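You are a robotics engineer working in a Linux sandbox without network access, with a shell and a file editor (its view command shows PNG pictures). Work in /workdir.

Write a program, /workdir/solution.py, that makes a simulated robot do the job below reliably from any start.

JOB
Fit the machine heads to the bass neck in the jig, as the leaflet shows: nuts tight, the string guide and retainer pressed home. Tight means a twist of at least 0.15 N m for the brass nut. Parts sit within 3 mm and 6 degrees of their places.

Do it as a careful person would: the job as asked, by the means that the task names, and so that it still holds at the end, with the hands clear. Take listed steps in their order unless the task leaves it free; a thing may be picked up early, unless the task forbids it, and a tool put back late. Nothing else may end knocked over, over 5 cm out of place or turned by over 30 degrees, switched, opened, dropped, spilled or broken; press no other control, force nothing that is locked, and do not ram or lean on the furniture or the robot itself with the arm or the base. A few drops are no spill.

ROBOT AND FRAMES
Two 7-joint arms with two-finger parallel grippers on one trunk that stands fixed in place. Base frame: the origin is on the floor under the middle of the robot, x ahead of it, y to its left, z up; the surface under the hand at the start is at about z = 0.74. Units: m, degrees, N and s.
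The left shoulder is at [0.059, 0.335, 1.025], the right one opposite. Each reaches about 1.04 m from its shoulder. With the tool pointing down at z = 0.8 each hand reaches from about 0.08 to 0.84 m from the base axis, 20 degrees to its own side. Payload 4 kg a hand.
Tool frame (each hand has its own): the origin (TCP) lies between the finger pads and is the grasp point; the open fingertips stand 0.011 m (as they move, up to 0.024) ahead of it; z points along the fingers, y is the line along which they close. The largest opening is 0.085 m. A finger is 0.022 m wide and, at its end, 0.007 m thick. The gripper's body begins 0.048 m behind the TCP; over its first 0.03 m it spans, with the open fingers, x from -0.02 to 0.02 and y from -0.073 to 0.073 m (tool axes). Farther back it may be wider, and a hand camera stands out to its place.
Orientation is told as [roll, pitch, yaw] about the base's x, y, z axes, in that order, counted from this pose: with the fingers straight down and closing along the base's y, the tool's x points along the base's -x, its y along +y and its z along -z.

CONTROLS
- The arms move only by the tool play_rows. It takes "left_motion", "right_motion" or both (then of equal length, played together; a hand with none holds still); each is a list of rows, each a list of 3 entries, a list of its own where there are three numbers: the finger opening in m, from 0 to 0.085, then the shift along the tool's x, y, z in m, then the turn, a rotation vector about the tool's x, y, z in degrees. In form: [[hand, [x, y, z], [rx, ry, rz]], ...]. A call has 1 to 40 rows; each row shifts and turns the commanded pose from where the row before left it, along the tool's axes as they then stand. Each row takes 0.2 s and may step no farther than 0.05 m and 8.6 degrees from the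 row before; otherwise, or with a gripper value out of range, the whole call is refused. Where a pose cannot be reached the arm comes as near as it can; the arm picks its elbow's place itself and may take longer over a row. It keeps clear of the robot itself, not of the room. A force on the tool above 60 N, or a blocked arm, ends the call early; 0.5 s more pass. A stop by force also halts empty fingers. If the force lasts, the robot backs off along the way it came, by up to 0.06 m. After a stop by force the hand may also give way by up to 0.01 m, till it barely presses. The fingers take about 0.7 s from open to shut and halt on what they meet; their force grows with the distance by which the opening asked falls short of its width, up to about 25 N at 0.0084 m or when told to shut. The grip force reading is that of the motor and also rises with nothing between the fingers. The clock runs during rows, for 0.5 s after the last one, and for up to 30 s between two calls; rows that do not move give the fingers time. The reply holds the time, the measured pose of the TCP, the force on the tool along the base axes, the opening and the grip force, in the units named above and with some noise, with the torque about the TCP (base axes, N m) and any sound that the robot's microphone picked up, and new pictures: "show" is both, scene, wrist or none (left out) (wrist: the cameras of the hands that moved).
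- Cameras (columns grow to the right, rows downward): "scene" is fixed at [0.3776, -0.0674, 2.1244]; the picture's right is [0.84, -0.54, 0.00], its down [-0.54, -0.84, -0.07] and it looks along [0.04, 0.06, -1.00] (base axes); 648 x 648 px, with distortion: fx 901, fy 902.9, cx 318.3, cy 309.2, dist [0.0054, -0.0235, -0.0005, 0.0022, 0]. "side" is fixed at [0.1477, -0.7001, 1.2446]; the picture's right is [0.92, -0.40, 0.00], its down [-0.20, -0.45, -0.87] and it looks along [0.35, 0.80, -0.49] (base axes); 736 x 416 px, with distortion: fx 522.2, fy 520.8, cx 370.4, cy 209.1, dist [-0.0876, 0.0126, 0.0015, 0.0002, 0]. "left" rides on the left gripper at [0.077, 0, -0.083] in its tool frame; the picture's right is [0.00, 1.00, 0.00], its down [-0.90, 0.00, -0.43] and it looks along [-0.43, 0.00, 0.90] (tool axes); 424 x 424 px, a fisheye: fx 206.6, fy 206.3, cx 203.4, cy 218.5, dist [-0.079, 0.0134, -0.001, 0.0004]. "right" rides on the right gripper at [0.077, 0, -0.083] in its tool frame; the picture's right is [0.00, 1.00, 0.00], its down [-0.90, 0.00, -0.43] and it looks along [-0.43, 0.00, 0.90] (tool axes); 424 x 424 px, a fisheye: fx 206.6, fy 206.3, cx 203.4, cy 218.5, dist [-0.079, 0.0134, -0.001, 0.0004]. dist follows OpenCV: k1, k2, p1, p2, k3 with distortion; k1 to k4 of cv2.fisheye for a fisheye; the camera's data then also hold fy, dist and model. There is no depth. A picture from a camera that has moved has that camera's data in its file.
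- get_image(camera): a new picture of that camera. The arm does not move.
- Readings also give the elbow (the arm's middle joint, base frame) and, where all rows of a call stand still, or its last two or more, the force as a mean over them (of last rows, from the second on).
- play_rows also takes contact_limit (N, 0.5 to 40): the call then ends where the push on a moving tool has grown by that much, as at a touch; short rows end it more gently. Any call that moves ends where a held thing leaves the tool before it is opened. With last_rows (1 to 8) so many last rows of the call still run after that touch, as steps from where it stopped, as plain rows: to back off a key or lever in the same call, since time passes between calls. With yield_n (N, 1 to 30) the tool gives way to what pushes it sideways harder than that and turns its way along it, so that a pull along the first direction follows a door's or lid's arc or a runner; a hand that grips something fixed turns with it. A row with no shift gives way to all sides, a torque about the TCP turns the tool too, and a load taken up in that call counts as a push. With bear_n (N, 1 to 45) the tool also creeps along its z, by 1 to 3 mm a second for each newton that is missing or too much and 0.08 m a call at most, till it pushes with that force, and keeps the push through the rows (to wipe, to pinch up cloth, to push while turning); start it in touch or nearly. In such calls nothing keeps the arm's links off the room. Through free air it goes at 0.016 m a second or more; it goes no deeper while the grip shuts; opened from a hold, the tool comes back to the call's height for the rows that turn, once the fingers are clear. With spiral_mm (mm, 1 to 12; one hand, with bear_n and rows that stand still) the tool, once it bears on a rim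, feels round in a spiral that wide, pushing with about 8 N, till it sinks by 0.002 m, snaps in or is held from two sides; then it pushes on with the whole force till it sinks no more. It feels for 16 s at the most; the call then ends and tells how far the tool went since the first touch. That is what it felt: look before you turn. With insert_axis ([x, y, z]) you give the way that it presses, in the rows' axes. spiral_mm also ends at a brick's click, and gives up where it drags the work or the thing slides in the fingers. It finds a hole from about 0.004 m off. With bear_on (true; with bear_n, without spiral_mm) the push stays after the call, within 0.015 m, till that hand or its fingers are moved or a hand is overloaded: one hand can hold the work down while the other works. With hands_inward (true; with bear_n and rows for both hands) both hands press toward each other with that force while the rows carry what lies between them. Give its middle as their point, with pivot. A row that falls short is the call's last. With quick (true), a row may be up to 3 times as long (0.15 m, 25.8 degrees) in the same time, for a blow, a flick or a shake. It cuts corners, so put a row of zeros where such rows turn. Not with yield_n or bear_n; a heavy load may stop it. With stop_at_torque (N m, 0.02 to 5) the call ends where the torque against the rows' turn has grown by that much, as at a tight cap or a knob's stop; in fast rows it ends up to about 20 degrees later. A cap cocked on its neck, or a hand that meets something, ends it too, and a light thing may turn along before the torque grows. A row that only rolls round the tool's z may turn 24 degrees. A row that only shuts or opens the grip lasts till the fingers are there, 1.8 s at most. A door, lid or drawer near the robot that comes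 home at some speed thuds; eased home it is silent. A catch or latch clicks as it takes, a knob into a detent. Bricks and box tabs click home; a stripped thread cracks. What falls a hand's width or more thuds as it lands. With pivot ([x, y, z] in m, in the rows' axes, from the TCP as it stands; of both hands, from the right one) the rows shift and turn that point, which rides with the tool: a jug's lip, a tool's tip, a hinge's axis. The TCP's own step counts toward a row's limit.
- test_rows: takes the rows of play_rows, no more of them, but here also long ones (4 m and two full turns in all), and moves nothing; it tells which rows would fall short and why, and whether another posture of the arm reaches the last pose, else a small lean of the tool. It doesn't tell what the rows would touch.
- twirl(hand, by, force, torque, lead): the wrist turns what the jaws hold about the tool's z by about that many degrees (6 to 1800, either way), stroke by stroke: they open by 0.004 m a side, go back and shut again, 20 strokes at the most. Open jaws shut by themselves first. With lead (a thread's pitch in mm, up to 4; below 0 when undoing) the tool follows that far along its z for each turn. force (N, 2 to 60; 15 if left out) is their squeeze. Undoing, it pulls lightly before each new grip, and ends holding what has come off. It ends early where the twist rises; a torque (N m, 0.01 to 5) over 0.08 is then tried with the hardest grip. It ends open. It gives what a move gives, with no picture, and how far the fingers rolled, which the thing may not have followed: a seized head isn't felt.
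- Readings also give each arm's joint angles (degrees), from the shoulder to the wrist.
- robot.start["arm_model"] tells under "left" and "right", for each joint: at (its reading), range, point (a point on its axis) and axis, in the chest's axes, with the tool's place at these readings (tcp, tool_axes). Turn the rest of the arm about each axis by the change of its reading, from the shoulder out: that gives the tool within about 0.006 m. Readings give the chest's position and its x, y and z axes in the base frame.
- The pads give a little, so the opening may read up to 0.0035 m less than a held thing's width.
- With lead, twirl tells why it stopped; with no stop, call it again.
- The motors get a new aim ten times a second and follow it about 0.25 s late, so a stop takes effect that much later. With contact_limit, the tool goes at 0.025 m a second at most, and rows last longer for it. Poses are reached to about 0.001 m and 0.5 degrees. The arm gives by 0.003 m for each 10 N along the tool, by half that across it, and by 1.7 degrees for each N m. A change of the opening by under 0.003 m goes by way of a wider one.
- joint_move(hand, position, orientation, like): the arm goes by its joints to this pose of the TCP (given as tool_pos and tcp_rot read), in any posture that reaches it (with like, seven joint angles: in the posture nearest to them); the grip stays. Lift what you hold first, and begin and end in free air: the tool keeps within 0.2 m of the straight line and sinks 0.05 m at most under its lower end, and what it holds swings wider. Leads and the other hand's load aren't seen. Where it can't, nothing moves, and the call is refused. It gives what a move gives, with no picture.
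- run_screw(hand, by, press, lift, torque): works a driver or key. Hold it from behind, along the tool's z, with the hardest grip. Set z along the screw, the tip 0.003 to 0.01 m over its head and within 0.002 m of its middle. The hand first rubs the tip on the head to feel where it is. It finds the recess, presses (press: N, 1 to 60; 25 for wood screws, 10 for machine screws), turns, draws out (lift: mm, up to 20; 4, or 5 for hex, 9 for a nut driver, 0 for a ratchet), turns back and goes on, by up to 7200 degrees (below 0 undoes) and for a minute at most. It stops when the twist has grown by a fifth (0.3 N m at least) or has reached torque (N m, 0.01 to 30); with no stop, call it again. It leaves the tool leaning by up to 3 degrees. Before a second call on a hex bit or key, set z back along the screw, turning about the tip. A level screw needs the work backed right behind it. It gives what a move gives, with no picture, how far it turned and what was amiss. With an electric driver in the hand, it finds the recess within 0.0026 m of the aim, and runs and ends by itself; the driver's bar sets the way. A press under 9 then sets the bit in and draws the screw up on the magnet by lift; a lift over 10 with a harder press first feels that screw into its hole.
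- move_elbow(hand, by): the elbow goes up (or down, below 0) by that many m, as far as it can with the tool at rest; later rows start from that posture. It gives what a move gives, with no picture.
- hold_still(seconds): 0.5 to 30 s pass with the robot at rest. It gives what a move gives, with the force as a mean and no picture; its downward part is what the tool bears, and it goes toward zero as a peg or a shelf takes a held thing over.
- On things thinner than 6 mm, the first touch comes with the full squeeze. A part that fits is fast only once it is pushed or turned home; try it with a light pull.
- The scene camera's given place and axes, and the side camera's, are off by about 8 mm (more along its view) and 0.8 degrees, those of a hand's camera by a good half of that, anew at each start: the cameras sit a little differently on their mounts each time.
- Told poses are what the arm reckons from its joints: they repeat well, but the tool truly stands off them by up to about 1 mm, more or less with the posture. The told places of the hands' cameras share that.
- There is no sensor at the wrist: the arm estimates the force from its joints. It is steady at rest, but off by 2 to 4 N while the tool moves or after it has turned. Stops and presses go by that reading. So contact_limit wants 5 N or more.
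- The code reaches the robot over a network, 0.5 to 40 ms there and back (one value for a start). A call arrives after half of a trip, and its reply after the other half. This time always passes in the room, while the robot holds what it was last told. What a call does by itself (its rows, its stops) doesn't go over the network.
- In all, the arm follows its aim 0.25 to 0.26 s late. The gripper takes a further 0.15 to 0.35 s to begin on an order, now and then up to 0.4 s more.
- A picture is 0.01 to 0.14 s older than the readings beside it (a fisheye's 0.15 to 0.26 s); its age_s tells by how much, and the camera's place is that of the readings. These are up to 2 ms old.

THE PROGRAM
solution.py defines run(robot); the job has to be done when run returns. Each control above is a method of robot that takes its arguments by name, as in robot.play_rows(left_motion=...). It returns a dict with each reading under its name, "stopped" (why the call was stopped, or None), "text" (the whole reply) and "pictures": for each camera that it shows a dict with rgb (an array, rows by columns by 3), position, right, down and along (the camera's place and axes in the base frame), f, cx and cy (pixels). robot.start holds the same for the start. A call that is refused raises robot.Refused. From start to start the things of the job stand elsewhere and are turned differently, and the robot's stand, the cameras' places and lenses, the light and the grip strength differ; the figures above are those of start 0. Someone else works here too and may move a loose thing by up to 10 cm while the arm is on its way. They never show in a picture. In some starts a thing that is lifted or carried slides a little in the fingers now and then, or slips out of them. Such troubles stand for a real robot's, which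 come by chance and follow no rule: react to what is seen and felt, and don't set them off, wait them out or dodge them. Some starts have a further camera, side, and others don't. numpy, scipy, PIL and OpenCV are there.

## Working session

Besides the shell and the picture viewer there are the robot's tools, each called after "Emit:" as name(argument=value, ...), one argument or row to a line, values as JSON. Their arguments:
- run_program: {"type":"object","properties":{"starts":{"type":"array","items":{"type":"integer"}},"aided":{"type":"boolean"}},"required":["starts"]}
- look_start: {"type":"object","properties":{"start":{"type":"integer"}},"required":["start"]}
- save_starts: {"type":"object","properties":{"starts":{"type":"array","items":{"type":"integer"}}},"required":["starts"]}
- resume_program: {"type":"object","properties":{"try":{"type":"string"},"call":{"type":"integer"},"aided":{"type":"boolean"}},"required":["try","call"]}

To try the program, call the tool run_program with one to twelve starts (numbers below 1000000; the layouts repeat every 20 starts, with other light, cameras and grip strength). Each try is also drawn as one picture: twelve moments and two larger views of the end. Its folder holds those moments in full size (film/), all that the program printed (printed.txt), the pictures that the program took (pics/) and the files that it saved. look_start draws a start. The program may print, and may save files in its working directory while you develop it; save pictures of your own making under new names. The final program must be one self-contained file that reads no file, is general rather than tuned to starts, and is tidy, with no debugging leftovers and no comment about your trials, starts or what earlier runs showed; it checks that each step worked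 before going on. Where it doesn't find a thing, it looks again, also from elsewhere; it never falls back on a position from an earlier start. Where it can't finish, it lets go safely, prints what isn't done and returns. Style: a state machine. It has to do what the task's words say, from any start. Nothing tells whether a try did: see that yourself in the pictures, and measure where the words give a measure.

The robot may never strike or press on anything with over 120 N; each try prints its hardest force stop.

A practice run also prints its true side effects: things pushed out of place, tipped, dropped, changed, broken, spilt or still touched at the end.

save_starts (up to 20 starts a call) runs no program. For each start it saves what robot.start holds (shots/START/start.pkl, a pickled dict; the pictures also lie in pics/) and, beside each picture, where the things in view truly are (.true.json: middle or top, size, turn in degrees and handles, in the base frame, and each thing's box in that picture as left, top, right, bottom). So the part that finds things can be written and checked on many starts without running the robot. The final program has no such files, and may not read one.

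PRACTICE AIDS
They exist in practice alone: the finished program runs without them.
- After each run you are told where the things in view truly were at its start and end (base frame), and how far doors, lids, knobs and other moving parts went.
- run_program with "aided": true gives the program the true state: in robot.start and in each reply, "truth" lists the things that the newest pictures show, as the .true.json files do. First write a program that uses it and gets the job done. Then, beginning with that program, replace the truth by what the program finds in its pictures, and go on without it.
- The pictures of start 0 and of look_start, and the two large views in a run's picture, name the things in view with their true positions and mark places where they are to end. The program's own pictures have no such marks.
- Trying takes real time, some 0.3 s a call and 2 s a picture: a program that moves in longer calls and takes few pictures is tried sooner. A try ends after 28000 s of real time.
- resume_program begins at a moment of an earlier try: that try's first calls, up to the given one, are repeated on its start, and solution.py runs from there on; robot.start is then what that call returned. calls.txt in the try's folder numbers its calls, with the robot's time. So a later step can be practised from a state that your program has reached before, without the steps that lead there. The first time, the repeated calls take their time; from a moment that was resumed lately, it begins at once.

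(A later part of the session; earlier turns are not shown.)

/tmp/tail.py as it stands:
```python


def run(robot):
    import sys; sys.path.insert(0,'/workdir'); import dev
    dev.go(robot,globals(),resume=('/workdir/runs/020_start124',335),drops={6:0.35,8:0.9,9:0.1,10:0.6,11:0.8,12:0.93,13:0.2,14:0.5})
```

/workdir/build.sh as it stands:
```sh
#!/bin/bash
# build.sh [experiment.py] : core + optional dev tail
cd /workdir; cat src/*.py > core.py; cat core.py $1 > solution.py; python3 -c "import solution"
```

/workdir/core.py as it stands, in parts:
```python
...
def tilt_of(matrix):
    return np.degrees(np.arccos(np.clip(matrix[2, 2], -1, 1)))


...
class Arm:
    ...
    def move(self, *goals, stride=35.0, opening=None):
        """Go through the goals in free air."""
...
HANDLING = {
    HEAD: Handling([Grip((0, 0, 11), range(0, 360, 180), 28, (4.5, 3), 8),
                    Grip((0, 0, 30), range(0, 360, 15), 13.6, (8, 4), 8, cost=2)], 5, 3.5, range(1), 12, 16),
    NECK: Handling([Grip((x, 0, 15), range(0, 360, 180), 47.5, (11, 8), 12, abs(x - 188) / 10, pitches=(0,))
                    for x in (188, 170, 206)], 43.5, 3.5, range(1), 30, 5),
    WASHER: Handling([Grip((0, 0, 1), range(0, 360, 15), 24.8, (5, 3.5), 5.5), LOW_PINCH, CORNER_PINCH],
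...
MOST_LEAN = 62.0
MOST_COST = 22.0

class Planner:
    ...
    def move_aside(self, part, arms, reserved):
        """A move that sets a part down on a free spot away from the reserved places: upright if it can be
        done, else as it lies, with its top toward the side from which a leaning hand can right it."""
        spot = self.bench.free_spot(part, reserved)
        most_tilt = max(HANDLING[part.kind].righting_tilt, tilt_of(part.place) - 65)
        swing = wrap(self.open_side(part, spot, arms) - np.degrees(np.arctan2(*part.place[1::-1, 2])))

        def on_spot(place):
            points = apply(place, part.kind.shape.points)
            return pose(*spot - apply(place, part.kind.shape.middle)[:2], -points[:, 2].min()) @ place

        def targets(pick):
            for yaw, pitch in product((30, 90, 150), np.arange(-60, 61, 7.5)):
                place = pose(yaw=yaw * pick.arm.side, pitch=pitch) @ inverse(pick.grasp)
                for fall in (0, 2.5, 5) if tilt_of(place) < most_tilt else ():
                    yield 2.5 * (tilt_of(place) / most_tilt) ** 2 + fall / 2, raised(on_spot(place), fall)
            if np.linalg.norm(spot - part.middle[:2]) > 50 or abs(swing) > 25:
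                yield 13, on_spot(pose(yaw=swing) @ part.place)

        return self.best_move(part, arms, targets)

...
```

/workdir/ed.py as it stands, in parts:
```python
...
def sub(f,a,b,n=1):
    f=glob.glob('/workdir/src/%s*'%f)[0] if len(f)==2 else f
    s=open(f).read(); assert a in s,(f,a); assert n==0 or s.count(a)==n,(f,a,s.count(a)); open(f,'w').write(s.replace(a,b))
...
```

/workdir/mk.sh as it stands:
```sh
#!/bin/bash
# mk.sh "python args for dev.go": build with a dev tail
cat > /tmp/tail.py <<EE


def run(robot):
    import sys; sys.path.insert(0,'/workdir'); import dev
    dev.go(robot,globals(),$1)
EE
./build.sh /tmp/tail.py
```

```bash
cd /workdir && cat src/50_arm.py; cat dev.py ex/d.py top.py
```

```text
# ---------------------------------------------------------------- the arms

TOOL_AXES = np.diag([-1.0, 1.0, -1.0])
ROWS_PER_CALL = 40
ROW_TURN = 8.2
EASY_POSTURE = [0, 25, -35, 80, 15, 78, 120]
SQUEEZE = 9.0


class Rig:
    """The robot with its newest readings."""

    def __init__(self, robot):
        self.robot = robot
        self.readings = dict(robot.start)

    def call(self, control, **arguments):
        reply = getattr(self.robot, control)(**arguments)
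        self.readings.update(reply)
        return reply


class Arm:
    """One arm with its gripper and camera. `aim` follows the pose that the robot was last told."""

    def __init__(self, rig, name):
        self.rig = rig
        self.name = name
        self.side = 1 if name == "left" else -1
        self.parking = pose(500, 540 * self.side, 330, 60 * self.side)
        self.calibrated = False
        self.aim = self.hand
        self.asked_opening = min(WIDE_OPEN, self.opening)
        start = rig.robot.start
        self.mount = inverse(self.hand) @ told_camera_pose(start["pictures"][name])
        model = start["arm_model"][name]
        chest = frame(np.transpose(start["chest axes"]), np.multiply(start["chest position"], 1000) - BENCH_ORIGIN)
        joints = apply(chest, np.multiply([*model["point"], model["tcp"]], 1000))[[1, 3, 5, 7]]
        self.shoulder = joints[0]
        self.upper_arm, self.forearm, self.wrist_length = np.linalg.norm(np.diff(joints, axis=0), axis=1)

    def reading(self, name):
        return np.asarray(self.rig.readings[f"{self.name}_{name}"], float)

    @property
    def hand(self):
        roll, pitch, yaw = self.reading("tcp_rot")
        return pose(*(self.reading("tool_pos") * 1000 - BENCH_ORIGIN), yaw, pitch, roll)

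    @property
    def opening(self):
        return float(self.reading("grip_width")) * 1000

    @property
    def twist(self):
        """The torque about the vertical. It has an offset that depends on the arm's posture."""
        return self.reading("moment")[2]

    # What the arm can reach

    def posture(self, hand):
        """For a hand pose, with the elbow up and a little out: the reach left over, the bend of the
        wrist, and how far the last joint is wound from its stop."""
        line = apply(hand, (0, 0, self.wrist_length)) - self.shoulder
        span, way = np.linalg.norm(line), unit(line)
        spare = self.upper_arm + self.forearm - span
        along = min((span ** 2 + self.upper_arm ** 2 - self.forearm ** 2) / (2 * span), self.upper_arm)
        outward = self.side * unit(np.cross((0, 0, 1), way))
        bulge = unit(self.side * np.cross(way, outward) + 0.45 * outward)
        forearm = hand[:3, :3].T @ unit(line - along * way - np.sqrt(self.upper_arm ** 2 - along ** 2) * bulge)
        winding = self.side * -np.degrees(np.arctan2(forearm[1], forearm[0]))
        return spare, np.degrees(np.arccos(-forearm[2])), (winding + 15) % 360 - 15

    def strain(self, hand):
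        """How awkward a hand pose is: 0 when easy, infinite when out of reach."""
        spare, bend, winding = self.posture(hand)
        least_winding = np.interp(spare, (20, 100), (15, -10))
        if spare < 6 or spare > 470 or bend > 108 or not least_winding < winding < 335:
            return np.inf
        return max(0, 35 - spare) / 10 + max(0, 30 - winding, winding - 300) / 15

    # Motion

    def path(self, start, end, stride):
        """Hand poses from start to end, the last joint going the way round that it can."""
        yaw = wrap(yaw_of(end) - yaw_of(start))
        wound = self.side * (self.posture(end)[2] - self._winding(start))
        if abs(yaw) > 10 or apart(start, end) > 40:
            yaw += 360 * round((wound - yaw) / 360)
        leans = [turn_vector(pose(yaw=-yaw_of(p))[:3, :3] @ p[:3, :3]) for p in (start, end)]
        shift = end[:3, 3] - start[:3, 3]
        angle = np.hypot(yaw, np.linalg.norm(leans[1] - leans[0]))
        count = int(max(np.linalg.norm(shift) / stride, angle / ROW_TURN)) + 1
        pace = np.ones(count) if count < 3 else np.r_[0.35, 0.65, np.ones(count - 2), 0.65, 0.35]
        return [frame(pose(yaw=yaw_of(start) + share * yaw)[:3, :3] @ turn(leans[0] + share * (leans[1] - leans[0])),
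                      start[:3, 3] + share * shift) for share in np.cumsum(pace) / pace.sum()]

    def _winding(self, hand):
        """The winding at a pose; near the present one it is read from the joint."""
        reckoned = self.posture(hand)[2]
        if apart(hand, self.hand) > 20 or abs(wrap(yaw_of(hand) - yaw_of(self.hand))) > 20:
            return reckoned
        return 180 - self.reading("joint angles")[6]

    def _rows(self, goals, stride):
        rows, here = [], self.aim
        for goal in goals:
            for there in self.path(here, goal, stride):
                step = inverse(here) @ there
                rows.append([self.asked_opening / 1000, (TOOL_AXES @ step[:3, 3] / 1000).tolist(),
                             (TOOL_AXES @ turn_vector(step[:3, :3])).tolist()])
                here = there
        return rows

    def _still_rows(self, count):
        return [[self.asked_opening / 1000, [0.0] * 3, [0.0] * 3] for _ in range(count)]

    def _play(self, rows, **options):
        """Play rows; gives the reason if they were stopped."""
        for first in range(0, len(rows), ROWS_PER_CALL):
            motion = {f"{self.name}_motion": rows[first:first + ROWS_PER_CALL]}
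            stopped = self.rig.call("play_rows", **motion, **options)["stopped"]
            if stopped:
                return stopped
        return None

    def move(self, *goals, stride=35.0, opening=None):
        """Go through the goals in free air."""
        if opening is not None:
            self.asked_opening = float(opening)
        stopped = self._play(self._rows(goals, stride) + self._still_rows(1))
        miss = change_between(goals[-1], self.hand)
        if stopped or np.linalg.norm(miss[:3]) > 5 or np.linalg.norm(miss[3:]) > 2:
            self.aim = self.hand
            raise Setback(f"the {self.name} hand fell short of its goal ({stopped or 'out of reach'})")
        self.aim = nudged(goals[-1], 0.3 * miss)

    def rise(self, height, stride=20.0):
        """Come straight up out of a contact, after which the told pose is only roughly known."""
        stopped = self._play(self._rows([raised(self.aim, height)], stride) + self._still_rows(1))
        self.aim = self.hand
        if stopped:
            raise Setback(f"the {self.name} hand could not rise ({stopped})")

    def park(self):
        """Go high and out to the side, and undo there any twist that the shoulder has got into."""
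        if apart(self.hand, self.parking) > 50:
            self.move(at_height(self.aim, max(self.aim[2, 3], 130)), at_height(self.aim, 200), self.parking, stride=48)
        swing, lift = self.reading("joint angles")[:2]
        if lift < 0 or abs(swing) > 100:
            self.rig.call("joint_move", hand=self.name, position=((self.parking[:3, 3] + BENCH_ORIGIN) / 1000).tolist(),
                          orientation=[0.0, 0.0, float(yaw_of(self.parking))], like=EASY_POSTURE)
            self.aim = self.hand

    def home_in(self, goal, tolerance=0.3):
        """Go to the goal and work off what the friction in the joints leaves."""
        self.move(goal, stride=12)
        for _ in range(6):
            if apart(goal, self.hand) < tolerance:
                break
            self.aim = nudged(self.aim, 0.3 * change_between(self.aim, self.hand))
            self.move(goal)

    def feel_to(self, goal, limit=6.0, stride=1.5):
        """Go to the goal unless something is touched on the way; gives whether it was."""
        start = self.aim
        if not self._play(self._rows([goal], stride), contact_limit=limit):
            self.aim = goal
            return False
        way = change_between(start, goal)
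        self.aim = nudged(start, way * (change_between(start, self.hand)[:3] @ way[:3]) / (way[:3] @ way[:3] + 1e-9))
        return True

    def ease_off(self, height):
        """Come up a little out of a touch."""
        self._play(self._rows([raised(self.aim, height)], 2))
        self.aim = raised(self.aim, height)

    def press(self, force, rows=6, **options):
        """Push along the fingers with a force."""
        self._play(self._still_rows(rows), bear_n=force, **options)
        self.aim = self.hand

    def grip(self, opening):
        self.asked_opening = float(np.clip(opening, 0, WIDE_OPEN))
        self._play(self._still_rows(2))

    def holds(self, width):
        """Whether the fingers are squeezing something of about that width."""
        return self.asked_opening + 2.5 < self.opening < width + 4.2

    def roll(self, angle, step=24.0, sink=0.0):
        """Turn clockwise about the fingers, advancing along them by `sink`; gives the reason if stopped."""
        count = int(np.ceil(abs(angle) / step))
        stopped = self._play([[self.asked_opening / 1000, [0.0, 0.0, sink / count / 1000], [0.0, 0.0, angle / count]]] * count)
        self.aim = self.hand if stopped else self.aim @ pose(z=-sink, yaw=-angle)
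        return stopped

    def look(self):
        picture = self.rig.call("get_image", camera=self.name)["pictures"][self.name]
        return View(picture, self.hand, self.mount, self.opening)


"""Development harness: records every call and picture of a run, and replays them."""
import cv2, pickle, time, os, sys, traceback, numpy as np
np.set_printoptions(precision=2,suppress=True,linewidth=220)
class Rec:
    def __init__(s,robot):
        s.r=robot; s.start=robot.start; s.Refused=robot.Refused; s.last=dict(robot.start); s.f=open('shots.pkl','wb'); s.l=open('log.txt','w',buffering=1); s.n=0; s.np=0
        s.g=open('replies.pkl','wb'); s.truth=robot.start.get('truth'); s.t0=time.time(); s.arms={}
        s.id=int(os.getcwd().split('start')[-1].split('_')[0])
    def log(s,*a): print(*a,file=s.l)
    def where(s):
        return '/'.join([f.name for f in traceback.extract_stack() if f.filename.endswith(('solution.py','core.py')) and f.name not in('run','call','_play','<lambda>','<module>','<listcomp>','<genexpr>','look_from','look_at','look','travel')][-3:])
    def __getattr__(s,name):
        fn=getattr(s.r,name)
        def call(**k):
            try: r=fn(**k)
            except s.Refused as e: s.log('REFUSED',name,e); raise
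            s.n+=1; s.last.update(r)
            pickle.dump((name,{a:b for a,b in r.items() if a!='pictures'}),s.g); s.g.flush()
            if r.get('truth'): s.truth=r['truth']
            w=s.where()
            for c,p in r.get('pictures',{}).items():
                p=dict(p); p['cam']=c; p['tag']=w; p['truth']=r.get('truth'); p['call']=s.n
                p['read']={a:b for a,b in s.last.items() if a.startswith(('left_','right_','clock'))}
                if c in s.arms: p['mount']=s.arms[c].mount.copy()
                p['rgb']=cv2.imencode('.png',p['rgb'],[cv2.IMWRITE_PNG_COMPRESSION,1])[1]; pickle.dump(p,s.f); s.f.flush(); s.log(f'  #{s.n} PIC {s.np} {c} {w}'); s.np+=1
            if name!='get_image':
                hs=[k['hand']] if 'hand' in k else [h for h in('left','right') if h+'_motion' in k] or [s.job.arm.name]
                ex=[l for l in r['text'].split('\n') if not l.startswith(('left_','right_','chest','clock')) and 'joints allow' not in l]
                ex=['TOUCH' if 'changed by as much as was asked' in l else 'LEFT THE TOOL' if 'held thing left' in l else l for l in ex]
                o={a:(len(b) if a.endswith('_motion') else b) for a,b in k.items() if a!='hand'}
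                for h in hs:
                    g=lambda n:np.array(s.last[f'{h}_{n}']); t=lambda a:str(a.tolist()).replace(' ','')
                    s.log(f"  #{s.n} {s.last['clock']:.0f}s {h[0]} {w} {name if name!='play_rows' else ''}{list(o.values())} p{t((g('tool_pos')*1000-[0,0,740]).round(1))} r{t(g('tcp_rot'))} w{g('grip_width')*1000:.1f}/{g('gripper_force'):.0f} F{t(g('contact_force').round().astype(int))} M{g('moment')[2]} q{t(g('joint angles').round().astype(int))} e{g('elbow')[2]*1000-740:.0f}",*ex)
            return r
        return call
    def things(s,name): return [t for t in s.truth if name in t['name']]
class Replay:
    class Refused(Exception): pass
    def __init__(s,d,skip=0):
        s.g=open(d+'/replies.pkl','rb'); s.f=open(d+'/shots.pkl','rb'); s.start=pickle.load(open(d+'/start.pkl','rb'))
        for i in range(skip): r=s.next(None); r.pop('pictures'); s.start.update(r)
    def next(s,name):
        n,r=pickle.load(s.g); assert name in(None,n),(n,name); r['pictures']={}
        if n=='get_image': p=pickle.load(s.f); p['rgb']=cv2.imdecode(p['rgb'],1); r['pictures'][p['cam']]=p
        return r
    def __getattr__(s,name): return lambda **k:s.next(name)
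def dump(job,R,state):
    T=job.bench.things; ix=lambda t:T.index(t) if t in T else None
    return dict(foreign={k.name:cv2.imencode('.png',np.uint8(a*31+.5))[1] for k,a in job.bench.foreign.items()} if state in('locate','search','survey') else {},state=state,call=R.n,pic=R.np,things=[(t.kind.name,t.place) for t in T],plans=[cv2.imencode('.png',np.uint8(a))[1] for a in(job.bench.bare,job.bench.top,job.bench.clutter)],
      seats=[(ix(x.part),x.fastened,x.done,x.tries) for x in job.seats],seat=job.seats.index(job.seat) if job.seat else 0,part=ix(job.part),surveys=[k.name for k in job.surveys],clearing=job.clearing,
      arms=[(a.name,a.mount,a.calibrated,a.aim,a.asked_opening) for a in job.arms])
def restore(job,S,G):
    K={k.name:k for k in G.values() if isinstance(k,G['Kind'])}; T=job.bench.things=[G['Thing'](K[n],p) for n,p in S['things']]; th=lambda i:None if i is None else T[i]
    b,job.bench.top,job.bench.clutter=[cv2.imdecode(a,0) for a in S['plans']]; job.bench.bare=b>0
    job.bench.foreign={K[n]:np.float32(cv2.imdecode(a,0)/31) for n,a in S.get('foreign',{}).items()}
    for x,(p,x.fastened,x.done,x.tries) in zip(job.seats,S['seats']): x.part=th(p)
    job.seat=job.seats[S['seat']]; job.part=th(S['part']); job.surveys=[K[n] for n in S['surveys']]; job.clearing=S['clearing']
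    job.arms.sort(key=lambda a:a.name!=S['arms'][0][0])
    for a,(n,a.mount,a.calibrated,a.aim,a.asked_opening) in zip(job.arms,S['arms']): pass
def states(d):
    f=open(d+'/states.pkl','rb'); out=[]
    while True:
        try: out.append(pickle.load(f))
        except EOFError: return out
def watch(G,R):
    six=lambda P:'['+','.join('%.1f'%x for x in (*P[:3,3],G['yaw_of'](P),G['tilt_of'](P)))+']'
    def after(owner,name,tell):
        fn=owner[name] if isinstance(owner,dict) else getattr(owner,name)
        def w(*a,**k):
            r=fn(*a,**k); t=tell(r,*a,**k)
            if t: R.log(' >',name,t)
            return r
        owner.__setitem__(name,w) if isinstance(owner,dict) else setattr(owner,name,w)
    def err(kind,P):
        T=[t for t in R.truth or() if t['name'].endswith(kind.name)]
        if not T: return ''
        c=G['apply'](P,(22,0,29.7) if kind is G['HEAD'] else (0,0,10) if kind is G['RETAINER'] else kind.shape.middle)+[0,0,740]
        t=min(T,key=lambda t:np.linalg.norm(c-np.array(t['centre'])*1000)); return ' err%s t%d'%((c-np.array(t['centre'])*1000).round(1).tolist(),t['tilt'])
    sg=lambda k,f:'%s %s %.2f=%.2f*%.2f%s'%(k.name,six(f.place),f.score,f.contrast,f.match,err(k,f.place))
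    after(G,'refine',lambda r,k,p,*a:sys._getframe(2).f_code.co_name=='refit' and sg(k,r)+' d%s'%G['change_between'](p,r.place).round(1).tolist())
    after(G,'fit_mount',lambda r,v,p,m:'%s %s %.2f'%(six(r[0]),G['change_between'](m,r[1]),r[2]))
    after(G['Bench'],'locate',lambda r,b,k,*a:sys._getframe(2).f_code.co_name!='find_small' and sg(k,r))
    after(G['Bench'],'find_large',lambda r,b,k,*a:sg(k,r))
    after(G['Bench'],'find_small',lambda r,b,k,*a:k.name+' | '.join(sg(k,f)[len(k.name):] for f in r))
    after(G['Planner'],'best_move',lambda r,s,p,*a:'%s cost %.1f/%.1f w%.0f/%.0f %s -> %s'%(r.pick.arm.name,r.pick.cost,r.cost,r.pick.grip.width,r.pick.opening,six(p.place@r.pick.grasp),six(r.target@r.pick.grasp)) if r else 'NONE')
    after(G['Assembly'],'sight_in_seat',lambda r,j,*a:sg(j.seat.kind,r)+' off%s'%G['change_between'](j.place_of(j.seat),r.place).round(1).tolist())
    after(G['Assembly'],'final_turn',lambda r,*a:'TWIST %.3f'%r)
    sf=open('states.pkl','wb')
    for st in G['State']:
        n=st.name.lower()
        if n=='end': continue
        def w(job,fn=getattr(G['Assembly'],n),n=n):
            pickle.dump(dump(job,R,n),sf); sf.flush()
            if n!='choose': R.log('==',n,job.seat and '%s%d'%(job.seat.kind.name.split()[-1],job.seats.index(job.seat)),job.part and job.part.kind.name.split()[-1],'#%d pic%d %.0fs cpu%.0f'%(R.n,R.np,R.last['clock'],time.process_time()))
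            try: return fn(job)
            except Exception as e: R.log('!!',n,repr(e)); raise
        setattr(G['Assembly'],n,w)
    G['print']=lambda *a:R.log('SAY',*a)
def setup(robot,G,resume=None):
    R=Rec(robot)
    if resume: R.start={**pickle.load(open(resume[0]+'/start.pkl','rb')),**{k:v for k,v in robot.start.items() if k!='pictures'}}
    pickle.dump(dict(R.start),open('start.pkl','wb'))
    watch(G,R); job=R.job=G['Assembly'](R); R.arms={a.name:a for a in job.arms}; job.first=None
    if resume:
        S=[S for S in states(resume[0]) if S['call']==resume[1]][0]; restore(job,S,G); job.first=S['state']
    return job,R
def go(robot,G,resume=None,drops=None,until=None):
    """drops: {seat number: share of the carry at which the fingers open}"""
    job,R=setup(robot,G,resume)
    drops=dict(drops or{}); carry=job.carry
    def dropping(goal):
        n=job.seats.index(job.seat)
        if n in drops and job.part.kind is job.seat.kind:
            a=job.arm; load=G['apply'](G['inverse'](job.grasp),job.part.kind.shape.points); r=job.planner.route(a,goal,[load]); p=a.path(r[0],r[-2],10)
            a.move(r[0],p[int(drops.pop(n)*(len(p)-1))]); w=a.asked_opening; R.log('SAY TEST DROP'); a.grip(w+25); a.grip(w); job.confirm_hold()
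        carry(goal)
    job.carry=dropping
    if until is not None: job.seats[until].tries=99
    if job.first not in(None,'choose'):
        job.choose=lambda:(job.__dict__.pop('choose'),G['State'][job.first.upper()])[1]
    try: job.run()
    except Exception: R.log(traceback.format_exc()); print(traceback.format_exc()[-600:])
    print('done',sum(s.done for s in job.seats),'of 15; setbacks',sum(l.startswith('!!') for l in open('log.txt')))


def run(robot):
    import sys; sys.path.insert(0,'/workdir'); import dev
    dev.go(robot,globals())
"""Plan the righting of toppled parts at random places."""
from off import *
import sys
rng=np.random.default_rng(int(sys.argv[1]))
for spec in sys.argv[2:]:
  run,pic,kn=spec.split(':'); R=Run(run); K=[k for k in HANDLING if kn in k.name][0]
  for tilt in K.rests+((180,0),)*(K is GUIDE):
    for rep in range(4):
        j=R.job(int(pic)); seat=j.seat=[s for s in j.seats if s.kind is K and not s.part][0]; part=[t for t in j.loose_parts() if t.kind is K][0]; a=part.middle[:2]; b=j.place_of(seat)[:2,3]
        while True:
            xy=a+rng.uniform()*(b-a)+rng.normal(0,35,2); P=pose(*xy,0,rng.uniform(0,360),*tilt); P=raised(P,-apply(P,K.shape.points)[:,2].min()); part.place=P
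            if all(o.gap_to(part)>1 for o in j.bench.near(part.middle,80,part)): break
        o=[]; t0=time.time()
        for step in range(5):
            m=j.planner.move_to_seat(part,j.arms,j.place_of(seat))
            if m: o.append('SEAT%.0f(%.0f>%.0f)'%(m.cost,tilt_of(part.place@m.pick.grasp),tilt_of(m.target@m.pick.grasp))); break
            m=j.planner.move_aside(part,j.arms,j.reserved())
            if not m: o.append('NONE'); break
            o.append('%s%.0f(w%.0f %.0f>%.0f t%.0f z%.0f)'%(m.pick.arm.name[0],m.cost,m.pick.grip.width,tilt_of(part.place@m.pick.grasp),tilt_of(m.target@m.pick.grasp),tilt_of(m.target),apply(m.target,K.shape.points)[:,2].min())); part.place=laid_flat(K,m.target,[0])[0]
        print(kn,tilt,xy.round(),*o,'%.0fs'%(time.time()-t0),flush=True)
```

```bash
cd /workdir && cat ed.py && cat > /tmp/e.py <<'EOF'
from ed import *
sub('60','''        most_tilt = max(HANDLING[part.kind].righting_tilt, tilt_of(part.place) - 65)
''','''        tilt = tilt_of(part.place)
        most_tilt = HANDLING[part.kind].righting_tilt if tilt < 110 else tilt - 65
''')
sub('60','np.arange(-60, 61, 7.5)','np.arange(-67.5, 68, 7.5)')
sub('60','MOST_COST = 22.0','MOST_COST = 26.0')
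EOF
python3 - < /tmp/e.py && ./build.sh ex/d.py && grep -n "== plan" runs/020_start124/log.txt | head -30; history | tail -1; ls runs
```

```text
import glob
def sub(f,a,b,n=1):
    f=glob.glob('/workdir/src/%s*'%f)[0] if len(f)==2 else f
    s=open(f).read(); assert a in s,(f,a); assert n==0 or s.count(a)==n,(f,a,s.count(a)); open(f,'w').write(s.replace(a,b))
def between(f,a,b,new):
    f=glob.glob('/workdir/src/%s*'%f)[0] if len(f)==2 else f
    s=open(f).read(); i=s.index(a); j=s.index(b,i+1) if b else len(s); open(f,'w').write(s[:i]+new+s[j:])
86:== plan head0 head #67 pic32 132s cpu31
128:== plan head1 head #98 pic38 181s cpu33
177:== plan head2 nut #135 pic46 238s cpu40
211:== plan head2 head #160 pic53 280s cpu44
251:== plan head3 head #189 pic59 325s cpu45
336:== plan neck4 nut #249 pic82 426s cpu63
372:== plan neck4 retainer #276 pic89 485s cpu75
410:== plan neck4 neck #305 pic96 531s cpu77
455:== plan washer5 washer #339 pic103 587s cpu79
503:== plan washer6 washer #376 pic109 635s cpu80
546:== plan washer7 washer #408 pic115 679s cpu81
604:== plan washer8 washer #455 pic121 738s cpu83
643:== plan nut9 nut #483 pic127 780s cpu84
790:== plan nut10 nut #614 pic136 988s cpu86
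945:== plan nut11 nut #753 pic145 1210s cpu88
1097:== plan nut12 nut #889 pic154 1420s cpu91
1247:== plan guide13 guide #1023 pic163 1630s cpu94
1306:== plan retainer14 retainer #1068 pic171 1690s cpu95
002_start0
003_start0
004_start20
004_start4
004_start6
004_start7
005_start0
005_start20
005_start40
006_start20
007_start20
008_start20
009_start20
010_start20
011_start20
012_start20
014_start104
014_start105
014_start107
014_start110
014_start111
014_start113
014_start115
014_start117
014_start118
014_start119
015_start100
015_start101
016_start101
017_start101
018_start101
019_start102
019_start103
019_start108
019_start109
020_start116
020_start124
020_start127
020_start139
021_start124
022_start124
023_start124
024_start124
025_start124
026_start124
```

```bash
cd /workdir && (timeout 500 python3 top.py 1 20_124:163:guide 20_124:171:retainer > /tmp/a.txt 2>&1 &  timeout 500 python3 top.py 2 20_124:53:head > /tmp/b.txt 2>&1; wait); cat /tmp/a.txt /tmp/b.txt
```

```text
guide (90, 0) [341.  50.] l22(w44 15>15 t90 z0) l17(w44 45>30 t15 z5) SEAT1(0>0) 4s
guide (90, 0) [311.  78.] l20(w44 0>0 t90 z0) l17(w44 45>30 t15 z5) SEAT1(0>0) 4s
guide (90, 0) [363. -64.] NONE 0s
guide (90, 0) [333. 174.] l16(w44 60>15 t15 z3) SEAT1(0>0) 4s
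guide (180, 0) [315.  33.] l18(w44 0>0 t180 z0) l17(w44 45>30 t15 z5) SEAT1(0>0) 6s
guide (180, 0) [314.  96.] l11(w5 0>68 t113 z0) l18(w44 0>0 t90 z0) l14(w44 60>15 t15 z3) SEAT1(0>0) 12s
guide (180, 0) [324.  84.] l16(w44 0>0 t180 z0) l17(w44 45>30 t15 z5) SEAT1(0>0) 7s
guide (180, 0) [372. -54.] NONE 1s
retainer (59, 0) [485. 127.] SEAT4(14>45) 4s
retainer (59, 0) [470. 129.] SEAT4(14>45) 4s
retainer (59, 0) [454. 197.] SEAT4(14>45) 4s
retainer (59, 0) [386. -92.] SEAT5(14>45) 7s
retainer (90, 0) [418. 161.] SEAT8(45>45) 6s
retainer (90, 0) [414. 127.] SEAT9(45>45) 9s
retainer (90, 0) [495. 123.] l16(w17 47>37 t98 z0) SEAT8(45>45) 13s
retainer (90, 0) [510. 112.] l6(w17 0>0 t90 z0) SEAT15(15>75) 21s
retainer (180, 0) [436. 116.] l22(w17 0>0 t180 z0) l19(w17 0>68 t113 z0) SEAT9(45>45) 28s
retainer (180, 0) [413. 184.] l16(w17 0>0 t180 z0) l20(w17 0>68 t113 z-0) l17(w17 0>0 t180 z0) l20(w17 0>68 t113 z-0) l17(w17 0>0 t180 z0) 88s
retainer (180, 0) [524. 121.] l16(w17 0>0 t180 z0) l19(w17 0>68 t113 z0) SEAT9(45>45) 45s
retainer (180, 0) [450. 166.] l17(w17 0>0 t180 z0) l19(w17 0>68 t113 z0) SEAT9(45>45) 44s
head (0, 90) [551. 176.] l11(w14 15>60 t15 z0) SEAT0(0>0) 6s
head (0, 90) [537.  92.] l10(w14 30>53 t8 z-0) SEAT0(0>0) 8s
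head (0, 90) [547. 221.] l11(w14 15>60 t15 z0) SEAT0(0>0) 4s
head (0, 90) [505. 162.] l10(w14 30>53 t8 z-0) SEAT0(0>0) 7s
head (0, -90) [558. 180.] l11(w14 15>60 t15 z0) SEAT0(0>0) 5s
head (0, -90) [585. 248.] l11(w14 15>60 t15 z0) SEAT0(0>0) 3s
head (0, -90) [550. 259.] l11(w14 15>60 t15 z0) SEAT0(0>0) 4s
head (0, -90) [644. 268.] l10(w14 30>53 t8 z-0) SEAT0(0>0) 4s
head (-90, 0) [582. 207.] l6(w28 45>37 t7 z-0) SEAT0(0>0) 6s
head (-90, 0) [495. 151.] l7(w28 45>38 t8 z-0) SEAT0(0>0) 6s
head (-90, 0) [519. 107.] r12(w28 15>68 t8 z0) SEAT0(0>0) 5s
head (-90, 0) [639. 212.] l6(w28 45>37 t7 z-0) SEAT0(0>0) 5s
head (138, 0) [538. 213.] l7(w28 33>37 t68 z0) SEAT0(0>0) 7s
head (138, 0) [557. 150.] l7(w28 48>23 t68 z0) SEAT0(0>0) 7s
head (138, 0) [653. 213.] l7(w28 18>52 t67 z0) SEAT0(0>0) 4s
head (138, 0) [621. 216.] l7(w28 48>23 t68 z0) SEAT0(0>0) 7s
```

```bash
cd /workdir && ./mk.sh "resume=('/workdir/runs/020_start124',1019),drops={13:0.15,14:0.3}" && cat br.sh ev.sh lg.sh
```

```text
#!/bin/bash
# brief log
./lg.sh $1 1 '$' ${2:-120} | grep "^ mv\|^!!\|DROP\|find_small\|^== survey\|^== fini\|^ seat\|^SAY \(loc\|check\|Not\)" | sed 's/Setback//; s/ > find_small/ fs/; s/ -> .*//; s/^\( seat [a-z]*\) [^ ]* \([^=]*\)=.*off/\1 \2 /' | uniq
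#!/bin/bash
# ev.sh RUN_START [before after]: lines around each setback
./lg.sh $1 1 '$' 400 | grep -v "^SAY [a-z_]*: \(the \(left\|right\)\|there\)\|leaflet\|^== recover" | sed 's/; the commanded pose is now the measured one//; s/the \(left\|right\) hand fell short of its goal //; s/stopped in row [0-9]* ([a-z]* hand): //; s/Setback//' | awk '/^== survey/{s=1} /^== /&&!/^== survey/{s=0} !(s&&/^ loc/)' | grep -B${2:-3} -A${3:-8} '^!!\|^SAY' | cut -c1-${4:-150}
#!/bin/bash
# lg.sh RUN_START from to : state-level lines
d=$(printf "runs/%03d_start%s" ${1%_*} ${1#*_})
grep -v '^  #' $d/log.txt | grep -v '^== plan' | sed 's/machine head/head/g; s/string //g; s/, /,/g; s/ > refine/ ~/; s/ > best_move/ mv/; s/ > sight_in_seat/ seat/; s/ > locate/ loc/; s/-0\.0/0/g; s/\.0\([],]\)/\1/g; s/ cpu[0-9]*//' | sed -n "${2:-1},${3:-\$}p" | cut -c1-${4:-210}
```

Emit:
resume_program(
  try="020_start124",
  call=1019,
  aided=true,
)

```text
start 124: the program ran to its end; ended at 1812 s after 131 calls; force stops 0; side effects: none; picture: runs/027_start124/film.png
truly, at the start (base frame, m): machine head middle [0.626, 0.258, 0.77], turned -8.0 degrees; machine head middle [0.366, 0.298, 0.77], turned 24.0 degrees; machine head middle [0.397, 0.21, 0.77], turned 94.0 degrees; machine head middle [0.502, 0.153, 0.77], turned -38.0 degrees; bass neck middle [0.292, -0.154, 0.774], turned -90.0 degrees; washer middle [0.558, -0.134, 0.758], turned -93.0 degrees; washer middle [0.555, -0.188, 0.758], turned -93.0 degrees; washer middle [0.552, -0.242, 0.758], turned -93.0 degrees; washer middle [0.549, -0.296, 0.758], turned -93.0 degrees; brass nut middle [0.52, -0.08, 0.744], turned 104.0 degrees; brass nut middle [0.227, -0.095, 0.744], turned -142.0 degrees;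 brass nut middle [0.372, 0.038, 0.75], turned 164.0 degrees; brass nut middle [0.464, -0.153, 0.751], turned -136.0 degrees; white string guide middle [0.304, 0.132, 0.745], turned 33.0 degrees; black string retainer middle [0.439, -0.397, 0.75], turned 145.0 degrees; green parts board middle [0.531, -0.253, 0.748], turned -93.0 degrees
truly, at the end (base frame, m): machine head middle [0.389, 0.066, 0.782], turned -90.0 degrees; machine head middle [0.389, 0.002, 0.782], turned -92.0 degrees; machine head middle [0.481, 0.064, 0.782], turned 90.0 degrees; machine head middle [0.481, 0.0, 0.782], turned 88.0 degrees; bass neck middle [0.433, -0.146, 0.78], turned -91.0 degrees; washer middle [0.459, 0.001, 0.784], turned 76.0 degrees; washer middle [0.459, 0.065, 0.784], turned -67.0 degrees; washer middle [0.411, 0.001, 0.784], turned -65.0 degrees; washer middle [0.412, 0.065, 0.784], turned -142.0 degrees; brass nut middle [0.459, 0.001, 0.788], turned 6.0 degrees; brass nut middle [0.411, 0.065, 0.788], turned -177.0 degrees; brass nut middle [0.411, 0.001, 0.788], turned -165.0 degrees; brass nut middle [0.459, 0.065, 0.788], turned -84.0 degrees; white string guide middle [0.435, -0.065, 0.792], turned 89.0 degrees; black string retainer middle [0.435, -0.037, 0.785], turned 152.0 degrees; black power plug middle [0.412, 0.526, 0.746], turned -90.0 degrees
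done 15 of 15; setbacks 2
```

```bash
cd /workdir && ./lg.sh 27_124 1 '$' 150
```

```text
== locate guide13 guide #0 pic0 1624s
 loc guide [303.6,131.8,0,33.1,0] 0.61=0.72*0.85 err[-0.4,-0.2,0.2] t0
 mv left cost 0.2/0.5 w5/21 [303.6,131.8,27.6,123.1,0] -> [434.6,-65.7,78.4,179.4,0]
== pick guide13 guide #4 pic2 1629s
 ~ guide [303.3,131.9,0,33,0] 0.58=0.76*0.76 err[-0.7,-0.1,0.2] t0 d[-0.3,0.2,0,0,0,-0.1]
== fit guide13 guide #11 pic3 1641s
SAY TEST DROP
!! fit Setback('the guide is not in the fingers')
SAY fit: the guide is not in the fingers
== recover guide13 guide #14 pic3 1645s
== search guide13 guide #17 pic3 1648s
 > find_small guide [319.7,105.6,0,43.4,0] 0.51=0.63*0.81 err[-0.3,-0.4,0.2] t0
== locate guide13 guide #25 pic7 1658s
 loc guide [319.8,105.5,0,43.3,0] 0.56=0.70*0.81 err[-0.2,-0.5,0.2] t0
 mv left cost 0.2/0.5 w5/21 [319.8,105.5,27.6,133.3,0] -> [434.6,-65.7,78.4,179.4,0]
== pick guide13 guide #29 pic9 1662s
 ~ guide [319.7,105.4,0,43.2,0] 0.56=0.74*0.76 err[-0.3,-0.6,0.2] t0 d[-0.2,-0.1,0,0,0,-0.2]
== fit guide13 guide #38 pic10 1676s
 ~ guide [434.3,-65.7,62.4,89.5,0.2] 0.18=0.19*0.95 err[0.3,0.3,0.6] t0 d[0,0.1,0.7,0,-0.2,0.2]
 ~ neck [434.9,32.7,27.9,-90.6,0] 0.27=0.59*0.46 err[0.2,1.4,0.4] t0 d[-0.7,0,0,0,0,0.1]
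== check guide13 guide #47 pic11 1688s
 seat guide [434.2,-65.9,48.8,-90.8,1.1] 0.32=0.47*0.79 err[0.2,-0.8,0] t0 off[0.2,-0.2,1.9,-1.1,0,-0.2]
== press guide13 guide #51 pic13 1692s
== check guide13 guide #62 pic13 1708s
 seat guide [433.7,-65.5,47,-90.7,0] 0.46=0.62*0.74 err[-1.3,0.5,0.1] t0 off[-0.2,0.2,0,0,0,-0.1]
== locate retainer14 retainer #67 pic15 1714s
 loc retainer [463.2,161.7,0,0.5,0] 0.69=0.75*0.93 err[0.2,-0.3,0] t0
 mv left cost 0.0/0.2 w17/30 [463.2,161.7,35.9,105.5,0] -> [434.2,-37.3,77.8,104.4,0]
== pick retainer14 retainer #71 pic17 1719s
 ~ retainer [462.9,161.8,0,0.5,0] 0.71=0.80*0.88 err[-0.1,-0.2,0] t0 d[-0.3,0.1,0,0,0,0]
== fit retainer14 retainer #78 pic18 1730s
SAY TEST DROP
!! fit Setback('the retainer is not in the fingers')
SAY fit: the retainer is not in the fingers
== recover retainer14 retainer #81 pic18 1734s
== search retainer14 retainer #84 pic18 1737s
 > find_small retainer [455.2,169.5,1.7,-91.1,59] 0.51=0.67*0.76 err[0,-0.1,-0.1] t59
== locate retainer14 retainer #92 pic22 1748s
 loc retainer [454.6,169.2,1.7,-88.2,59] 0.45=0.67*0.67 err[-0.2,-0.3,-0.1] t59
 loc retainer [454.8,169.5,1.7,-89.4,59] 0.43=0.67*0.64 err[-0.1,0,-0.1] t59
 mv left cost 1.2/4.6 w17/30 [455,151,29.3,90.6,14] -> [441.4,-25.2,71.9,59.4,45]
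== pick retainer14 retainer #100 pic26 1757s
 ~ retainer [454.3,169.2,1.7,-89.7,59] 0.67=0.75*0.90 err[-0.6,-0.4,-0.1] t59 d[-0.5,-0.3,0,0,0,-0.3]
== fit retainer14 retainer #108 pic27 1776s
 ~ retainer [434,-36.9,51.9,-120.6,0.8] 0.66=0.73*0.91 err[0,-0.8,-1.1] t3 d[0,0,-0.7,-0.8,0.5,0]
 ~ neck [434.8,32.8,27.9,-90.6,0] 0.00=0.00*0.65 err[-0.2,1.6,0.4] t0 d[-0.1,0.1,0,0,0,-0.1]
== check retainer14 retainer #115 pic28 1786s
 seat retainer [434.7,-37.1,40,-90.5,0.4] 0.34=0.56*0.88 err[-0.3,-0.1,0] t2 off[0.7,0.1,5.1,0.3,0.3,0.2]
== press retainer14 retainer #119 pic30 1791s
== check retainer14 retainer #125 pic30 1802s
 seat retainer [434.8,-37.3,34.9,-89.4,0] 0.32=0.56*0.82 err[-0.2,-0.3,-0.1] t0 off[0.8,-0.1,0,0,0,1.2]
== finish None retainer #130 pic32 1807s
SAY All parts are fitted.
```

```bash
cd /workdir && cat > /tmp/e.py <<'EOF'
from ed import *
sub('dev.py',"a.move(r[0],p[int(drops.pop(n)*(len(p)-1))]);","sh,*tl=np.ravel(drops.pop(n)); a.move(r[0],p[int(sh*(len(p)-1))]@G['pose'](0,0,0,0,*tl));")
EOF
python3 - < /tmp/e.py; ./mk.sh "resume=('/workdir/runs/020_start124',1019),drops={13:(0.02,0,40),14:0.9}"
```

```text
(no output)
```

Emit:
resume_program(
  try="020_start124",
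  call=1019,
  aided=true,
)

```text
start 124: the program ran to its end; ended at 1853 s after 157 calls; force stops 0; side effects: none; picture: runs/028_start124/film.png
truly, at the start (base frame, m): machine head middle [0.626, 0.258, 0.77], turned -8.0 degrees; machine head middle [0.366, 0.298, 0.77], turned 24.0 degrees; machine head middle [0.397, 0.21, 0.77], turned 94.0 degrees; machine head middle [0.502, 0.153, 0.77], turned -38.0 degrees; bass neck middle [0.292, -0.154, 0.774], turned -90.0 degrees; washer middle [0.558, -0.134, 0.758], turned -93.0 degrees; washer middle [0.555, -0.188, 0.758], turned -93.0 degrees; washer middle [0.552, -0.242, 0.758], turned -93.0 degrees; washer middle [0.549, -0.296, 0.758], turned -93.0 degrees; brass nut middle [0.52, -0.08, 0.744], turned 104.0 degrees; brass nut middle [0.227, -0.095, 0.744], turned -142.0 degrees; brass nut middle [0.372, 0.038, 0.75], turned 164.0 degrees; brass nut middle [0.464, -0.153, 0.751], turned -136.0 degrees; white string guide middle [0.304, 0.132, 0.745], turned 33.0 degrees; black string retainer middle [0.439, -0.397, 0.75], turned 145.0 degrees; green parts board middle [0.531, -0.253, 0.748], turned -93.0 degrees
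truly, at the end (base frame, m): machine head middle [0.389, 0.066, 0.782], turned -90.0 degrees; machine head middle [0.389, 0.002, 0.782], turned -92.0 degrees; machine head middle [0.481, 0.064, 0.782], turned 90.0 degrees; machine head middle [0.481, 0.0, 0.782], turned 88.0 degrees; bass neck middle [0.433, -0.146, 0.78], turned -91.0 degrees; washer middle [0.459, 0.001, 0.784], turned 76.0 degrees; washer middle [0.459, 0.065, 0.784], turned -67.0 degrees; washer middle [0.411, 0.001, 0.784], turned -65.0 degrees; washer middle [0.412, 0.065, 0.784], turned -142.0 degrees; brass nut middle [0.459, 0.001, 0.788], turned 6.0 degrees; brass nut middle [0.411, 0.065, 0.788], turned -177.0 degrees; brass nut middle [0.411, 0.001, 0.788], turned -165.0 degrees; brass nut middle [0.459, 0.065, 0.788], turned -84.0 degrees; white string guide middle [0.435, -0.066, 0.792], turned 89.0 degrees; black string retainer middle [0.435, -0.037, 0.785], turned -165.0 degrees; black power plug middle [0.412, 0.526, 0.746], turned -90.0 degrees
done 15 of 15; setbacks 2
```

```bash
cd /workdir && ./lg.sh 28_124 1 '$' 150
```

```text
== locate guide13 guide #0 pic0 1624s
 loc guide [303.8,131.5,0,32.9,0] 0.61=0.73*0.83 err[-0.2,-0.5,0.2] t0
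 mv left cost 0.2/0.5 w5/21 [303.8,131.5,27.6,122.9,0] -> [434.6,-65.7,78.4,179.4,0]
== pick guide13 guide #4 pic2 1629s
 ~ guide [303,131.9,0,33,0] 0.60=0.74*0.82 err[-1,-0.1,0.2] t0 d[-0.7,0.4,0,0,0,0]
== fit guide13 guide #12 pic3 1642s
SAY TEST DROP
!! fit Setback('the guide is not in the fingers')
SAY fit: the guide is not in the fingers
== recover guide13 guide #15 pic3 1648s
== search guide13 guide #18 pic3 1651s
 > find_small guide [261.2,103.4,2.8,7.4,90] 0.61=0.78*0.78 err[0.3,0.1,-0.2] t90
== locate guide13 guide #26 pic7 1661s
 loc guide [261,103.4,2.8,7.5,90] 0.62=0.81*0.77 err[0.2,0.1,-0.2] t90
 loc guide [261,103.5,2.9,7.5,90] 0.60=0.81*0.74 err[0.1,0.1,-0.1] t90
 mv left cost 6.0/16.7 w44/58 [274.6,105.3,23.3,7.5,45] -> [353.9,180.3,24.3,30,30]
== pick guide13 guide #34 pic11 1676s
 ~ guide [261,103.6,2.9,7.4,90] 0.70=0.87*0.80 err[0.1,0.3,-0.1] t90 d[0,0.2,0,0,0,-0.1]
== set_aside guide13 guide #43 pic12 1693s
== search guide13 guide #47 pic12 1705s
 > find_small guide [369.3,188.1,0,30.6,0] 0.53=0.65*0.82 err[0.3,-0.9,0.2] t0
== locate guide13 guide #55 pic16 1716s
 loc guide [369.2,188.4,0,30.4,0] 0.50=0.61*0.82 err[0.2,-0.6,0.2] t0
 mv left cost 0.1/0.5 w5/21 [369.2,188.4,27.7,120.4,0] -> [434.6,-65.7,78.4,179.4,0]
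== pick guide13 guide #59 pic18 1719s
 ~ guide [369.2,188.7,0,30.6,0] 0.66=0.72*0.92 err[0.2,-0.3,0.2] t0 d[0,0.3,0,0,0,0.2]
== fit guide13 guide #66 pic19 1730s
 ~ guide [434.4,-65.3,62.1,89.4,0.7] 0.17=0.19*0.92 err[-0.6,-0.4,0.2] t0 d[0.1,0.1,0.3,0.1,-0.7,0.1]
 ~ neck [434.7,33.3,27.9,-90.6,0] 0.26=0.60*0.44 err[-0.3,2,0.4] t0 d[-1,0.5,0,0,0,0]
== check guide13 guide #73 pic20 1741s
 seat guide [434.4,-65.7,48.6,-91.1,1.1] 0.30=0.47*0.77 err[0.4,-0.6,-0.2] t0 off[0.8,-0.6,1.7,-1,-0.2,-0.4]
== press guide13 guide #77 pic22 1745s
== check guide13 guide #88 pic22 1761s
 seat guide [434.3,-66.5,48.1,-90.9,4] 0.43=0.62*0.82 err[-0.7,-0.1,1.2] t0 off[0.7,-1.3,1.2,-4,0.2,-0.3]
== locate retainer14 retainer #93 pic24 1766s
 loc retainer [463,161.6,0,4.3,0] 0.64=0.75*0.86 err[0,-0.4,0] t0
 mv left cost 0.0/0.2 w17/30 [463,161.6,35.9,94.3,0] -> [433.9,-36.7,77.8,89.4,0]
== pick retainer14 retainer #97 pic26 1772s
 ~ retainer [463.1,161.8,0,4.3,0] 0.72=0.83*0.88 err[0.1,-0.2,0] t0 d[0.1,0.1,0,0,0,0]
== fit retainer14 retainer #104 pic27 1783s
SAY TEST DROP
!! fit Setback('the retainer is not in the fingers')
SAY fit: the retainer is not in the fingers
== recover retainer14 retainer #107 pic27 1788s
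== check retainer14 retainer #110 pic27 1791s
 seat retainer [434,-36.3,38,-91,1] 00=01*0.20 err[-1.8,-18.3,-5] t0 off[0.1,0.5,3.1,0.3,0.9,-0.4]
SAY check: the retainer is not in its seat
== search retainer14 retainer #114 pic29 1796s
 > find_small retainer [435.9,-18.3,42.9,-0.7,0] 0.42=0.53*0.78 err[-0.1,-0.3,-0.1] t0
== locate retainer14 retainer #122 pic33 1805s
 loc retainer [435.8,-18.5,42.9,-2.3,0] 0.43=0.56*0.78 err[-0.2,-0.5,-0.1] t0
 mv left cost 0.1/0.2 w17/30 [435.8,-18.5,78.8,177.7,0] -> [433.9,-36.7,77.8,179.4,0]
== pick retainer14 retainer #126 pic35 1809s
 ~ retainer [436.3,-18.8,42.9,-2.3,0] 0.46=0.56*0.81 err[0.3,-0.8,-0.1] t0 d[0.5,-0.3,0,0,0,0]
== fit retainer14 retainer #133 pic36 1820s
 ~ retainer [434.2,-36.7,50.8,-0.8,1.1] 0.48=0.66*0.73 err[0.1,0.3,-0.2] t1 d[0.3,0,-0.6,0,-0.9,0]
 ~ neck [435.1,32.8,27.9,-90.7,0] 0.28=0.44*0.63 err[-0.2,1.6,0.4] t0 d[0.4,-0.4,0,0,0,-0.1]
== check retainer14 retainer #141 pic37 1829s
 seat retainer [434.7,-37.2,40.5,-90.2,1] 0.37=0.55*0.88 err[-0.4,-0.1,-0.5] t1 off[0.6,0,5.6,-0.5,-0.8,0.5]
== press retainer14 retainer #145 pic39 1833s
== check retainer14 retainer #151 pic39 1844s
 seat retainer [434.7,-37.4,34.9,-89,0] 0.32=0.56*0.83 err[-0.3,-0.4,-0.1] t0 off[0.6,-0.2,0,0,0,1.8]
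== finish None retainer #156 pic41 1849s
SAY All parts are fitted.
```

```bash
cd /workdir && cat > /tmp/s.py <<'EOF'
import re,glob,numpy as np,collections
D=collections.defaultdict(list)
for f in sorted(glob.glob('/workdir/runs/0*/log.txt')):
    n=int(f.split('/')[-2][:3])
    if n<19: continue
    prev=st=None
    for l in open(f):
        if l.startswith('=='): prev,st=st,l.split()[1]
        m=re.match(r' > sight_in_seat (.*?) \[(.*?)\] (-?[\d.]+)=.*off(\[.*\])',l)
        if m: o=eval(m[4]); D[m[1],prev].append((float(m[3]),np.hypot(*o[:2]),o[2],np.hypot(*o[3:5]),abs(o[5])))
for k,v in D.items():
    v=np.array(v); print(k,len(v),'score',np.sort(v[:,0])[:3],'xy',np.sort(v[:,1])[-3:].round(1),'z',v[:,2].min(),np.sort(v[:,2])[-3:],'tilt',np.sort(v[:,3])[-3:].round(1))
EOF
python3 /tmp/s.py
```

```text
('machine head', 'fit') 30 score [0.26 0.26 0.26] xy [1.1 1.2 1.3] z 0.0 [-0.  0.  0.] tilt [0. 0. 0.]
('neck', 'fit') 6 score [0.42 0.45 0.46] xy [1.4 1.5 1.7] z -0.0 [-0.  -0.   0.1] tilt [0. 0. 0.]
('washer', 'fit') 34 score [0.27 0.31 0.33] xy [1.4 1.4 2.1] z -0.0 [-0. -0. -0.] tilt [0. 0. 0.]
('nut', 'fit') 28 score [0.19 0.19 0.19] xy [0.9 0.9 1. ] z 5.4 [7.  7.1 7.1] tilt [1.4 1.8 2.2]
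('nut', 'tighten') 28 score [0.26 0.26 0.27] xy [1.3 1.4 1.4] z -0.0 [-0. -0. -0.] tilt [0. 0. 0.]
('string guide', 'fit') 8 score [0.3  0.31 0.32] xy [0.7 0.8 1. ] z 1.3 [1.8 1.9 2. ] tilt [1.  1.1 1.5]
('string guide', 'press') 8 score [0.43 0.44 0.46] xy [0.8 1.5 1.5] z 0.0 [0.  1.2 1.2] tilt [0.  2.6 4. ]
('string retainer', 'fit') 6 score [0.29 0.3  0.34] xy [0.6 0.7 0.8] z 4.7 [5.3 5.6 5.9] tilt [1.  1.5 3.1]
('string retainer', 'press') 6 score [0.28 0.3  0.32] xy [0.6 0.8 0.9] z -0.9 [-0. -0. -0.] tilt [0.  0.  1.3]
('machine head', 'recover') 1 score [-0.01] xy [1.9] z 4.1 [4.1] tilt [4.2]
('washer', 'recover') 3 score [0.02 0.02 0.02] xy [0.8 1.4 1.6] z 9.4 [9.4 9.7 9.8] tilt [0.3 0.5 0.9]
('nut', 'recover') 1 score [-0.] xy [1.] z 12.4 [12.4] tilt [4.9]
('string retainer', 'recover') 1 score [-0.] xy [0.5] z 3.1 [3.1] tilt [0.9]
```

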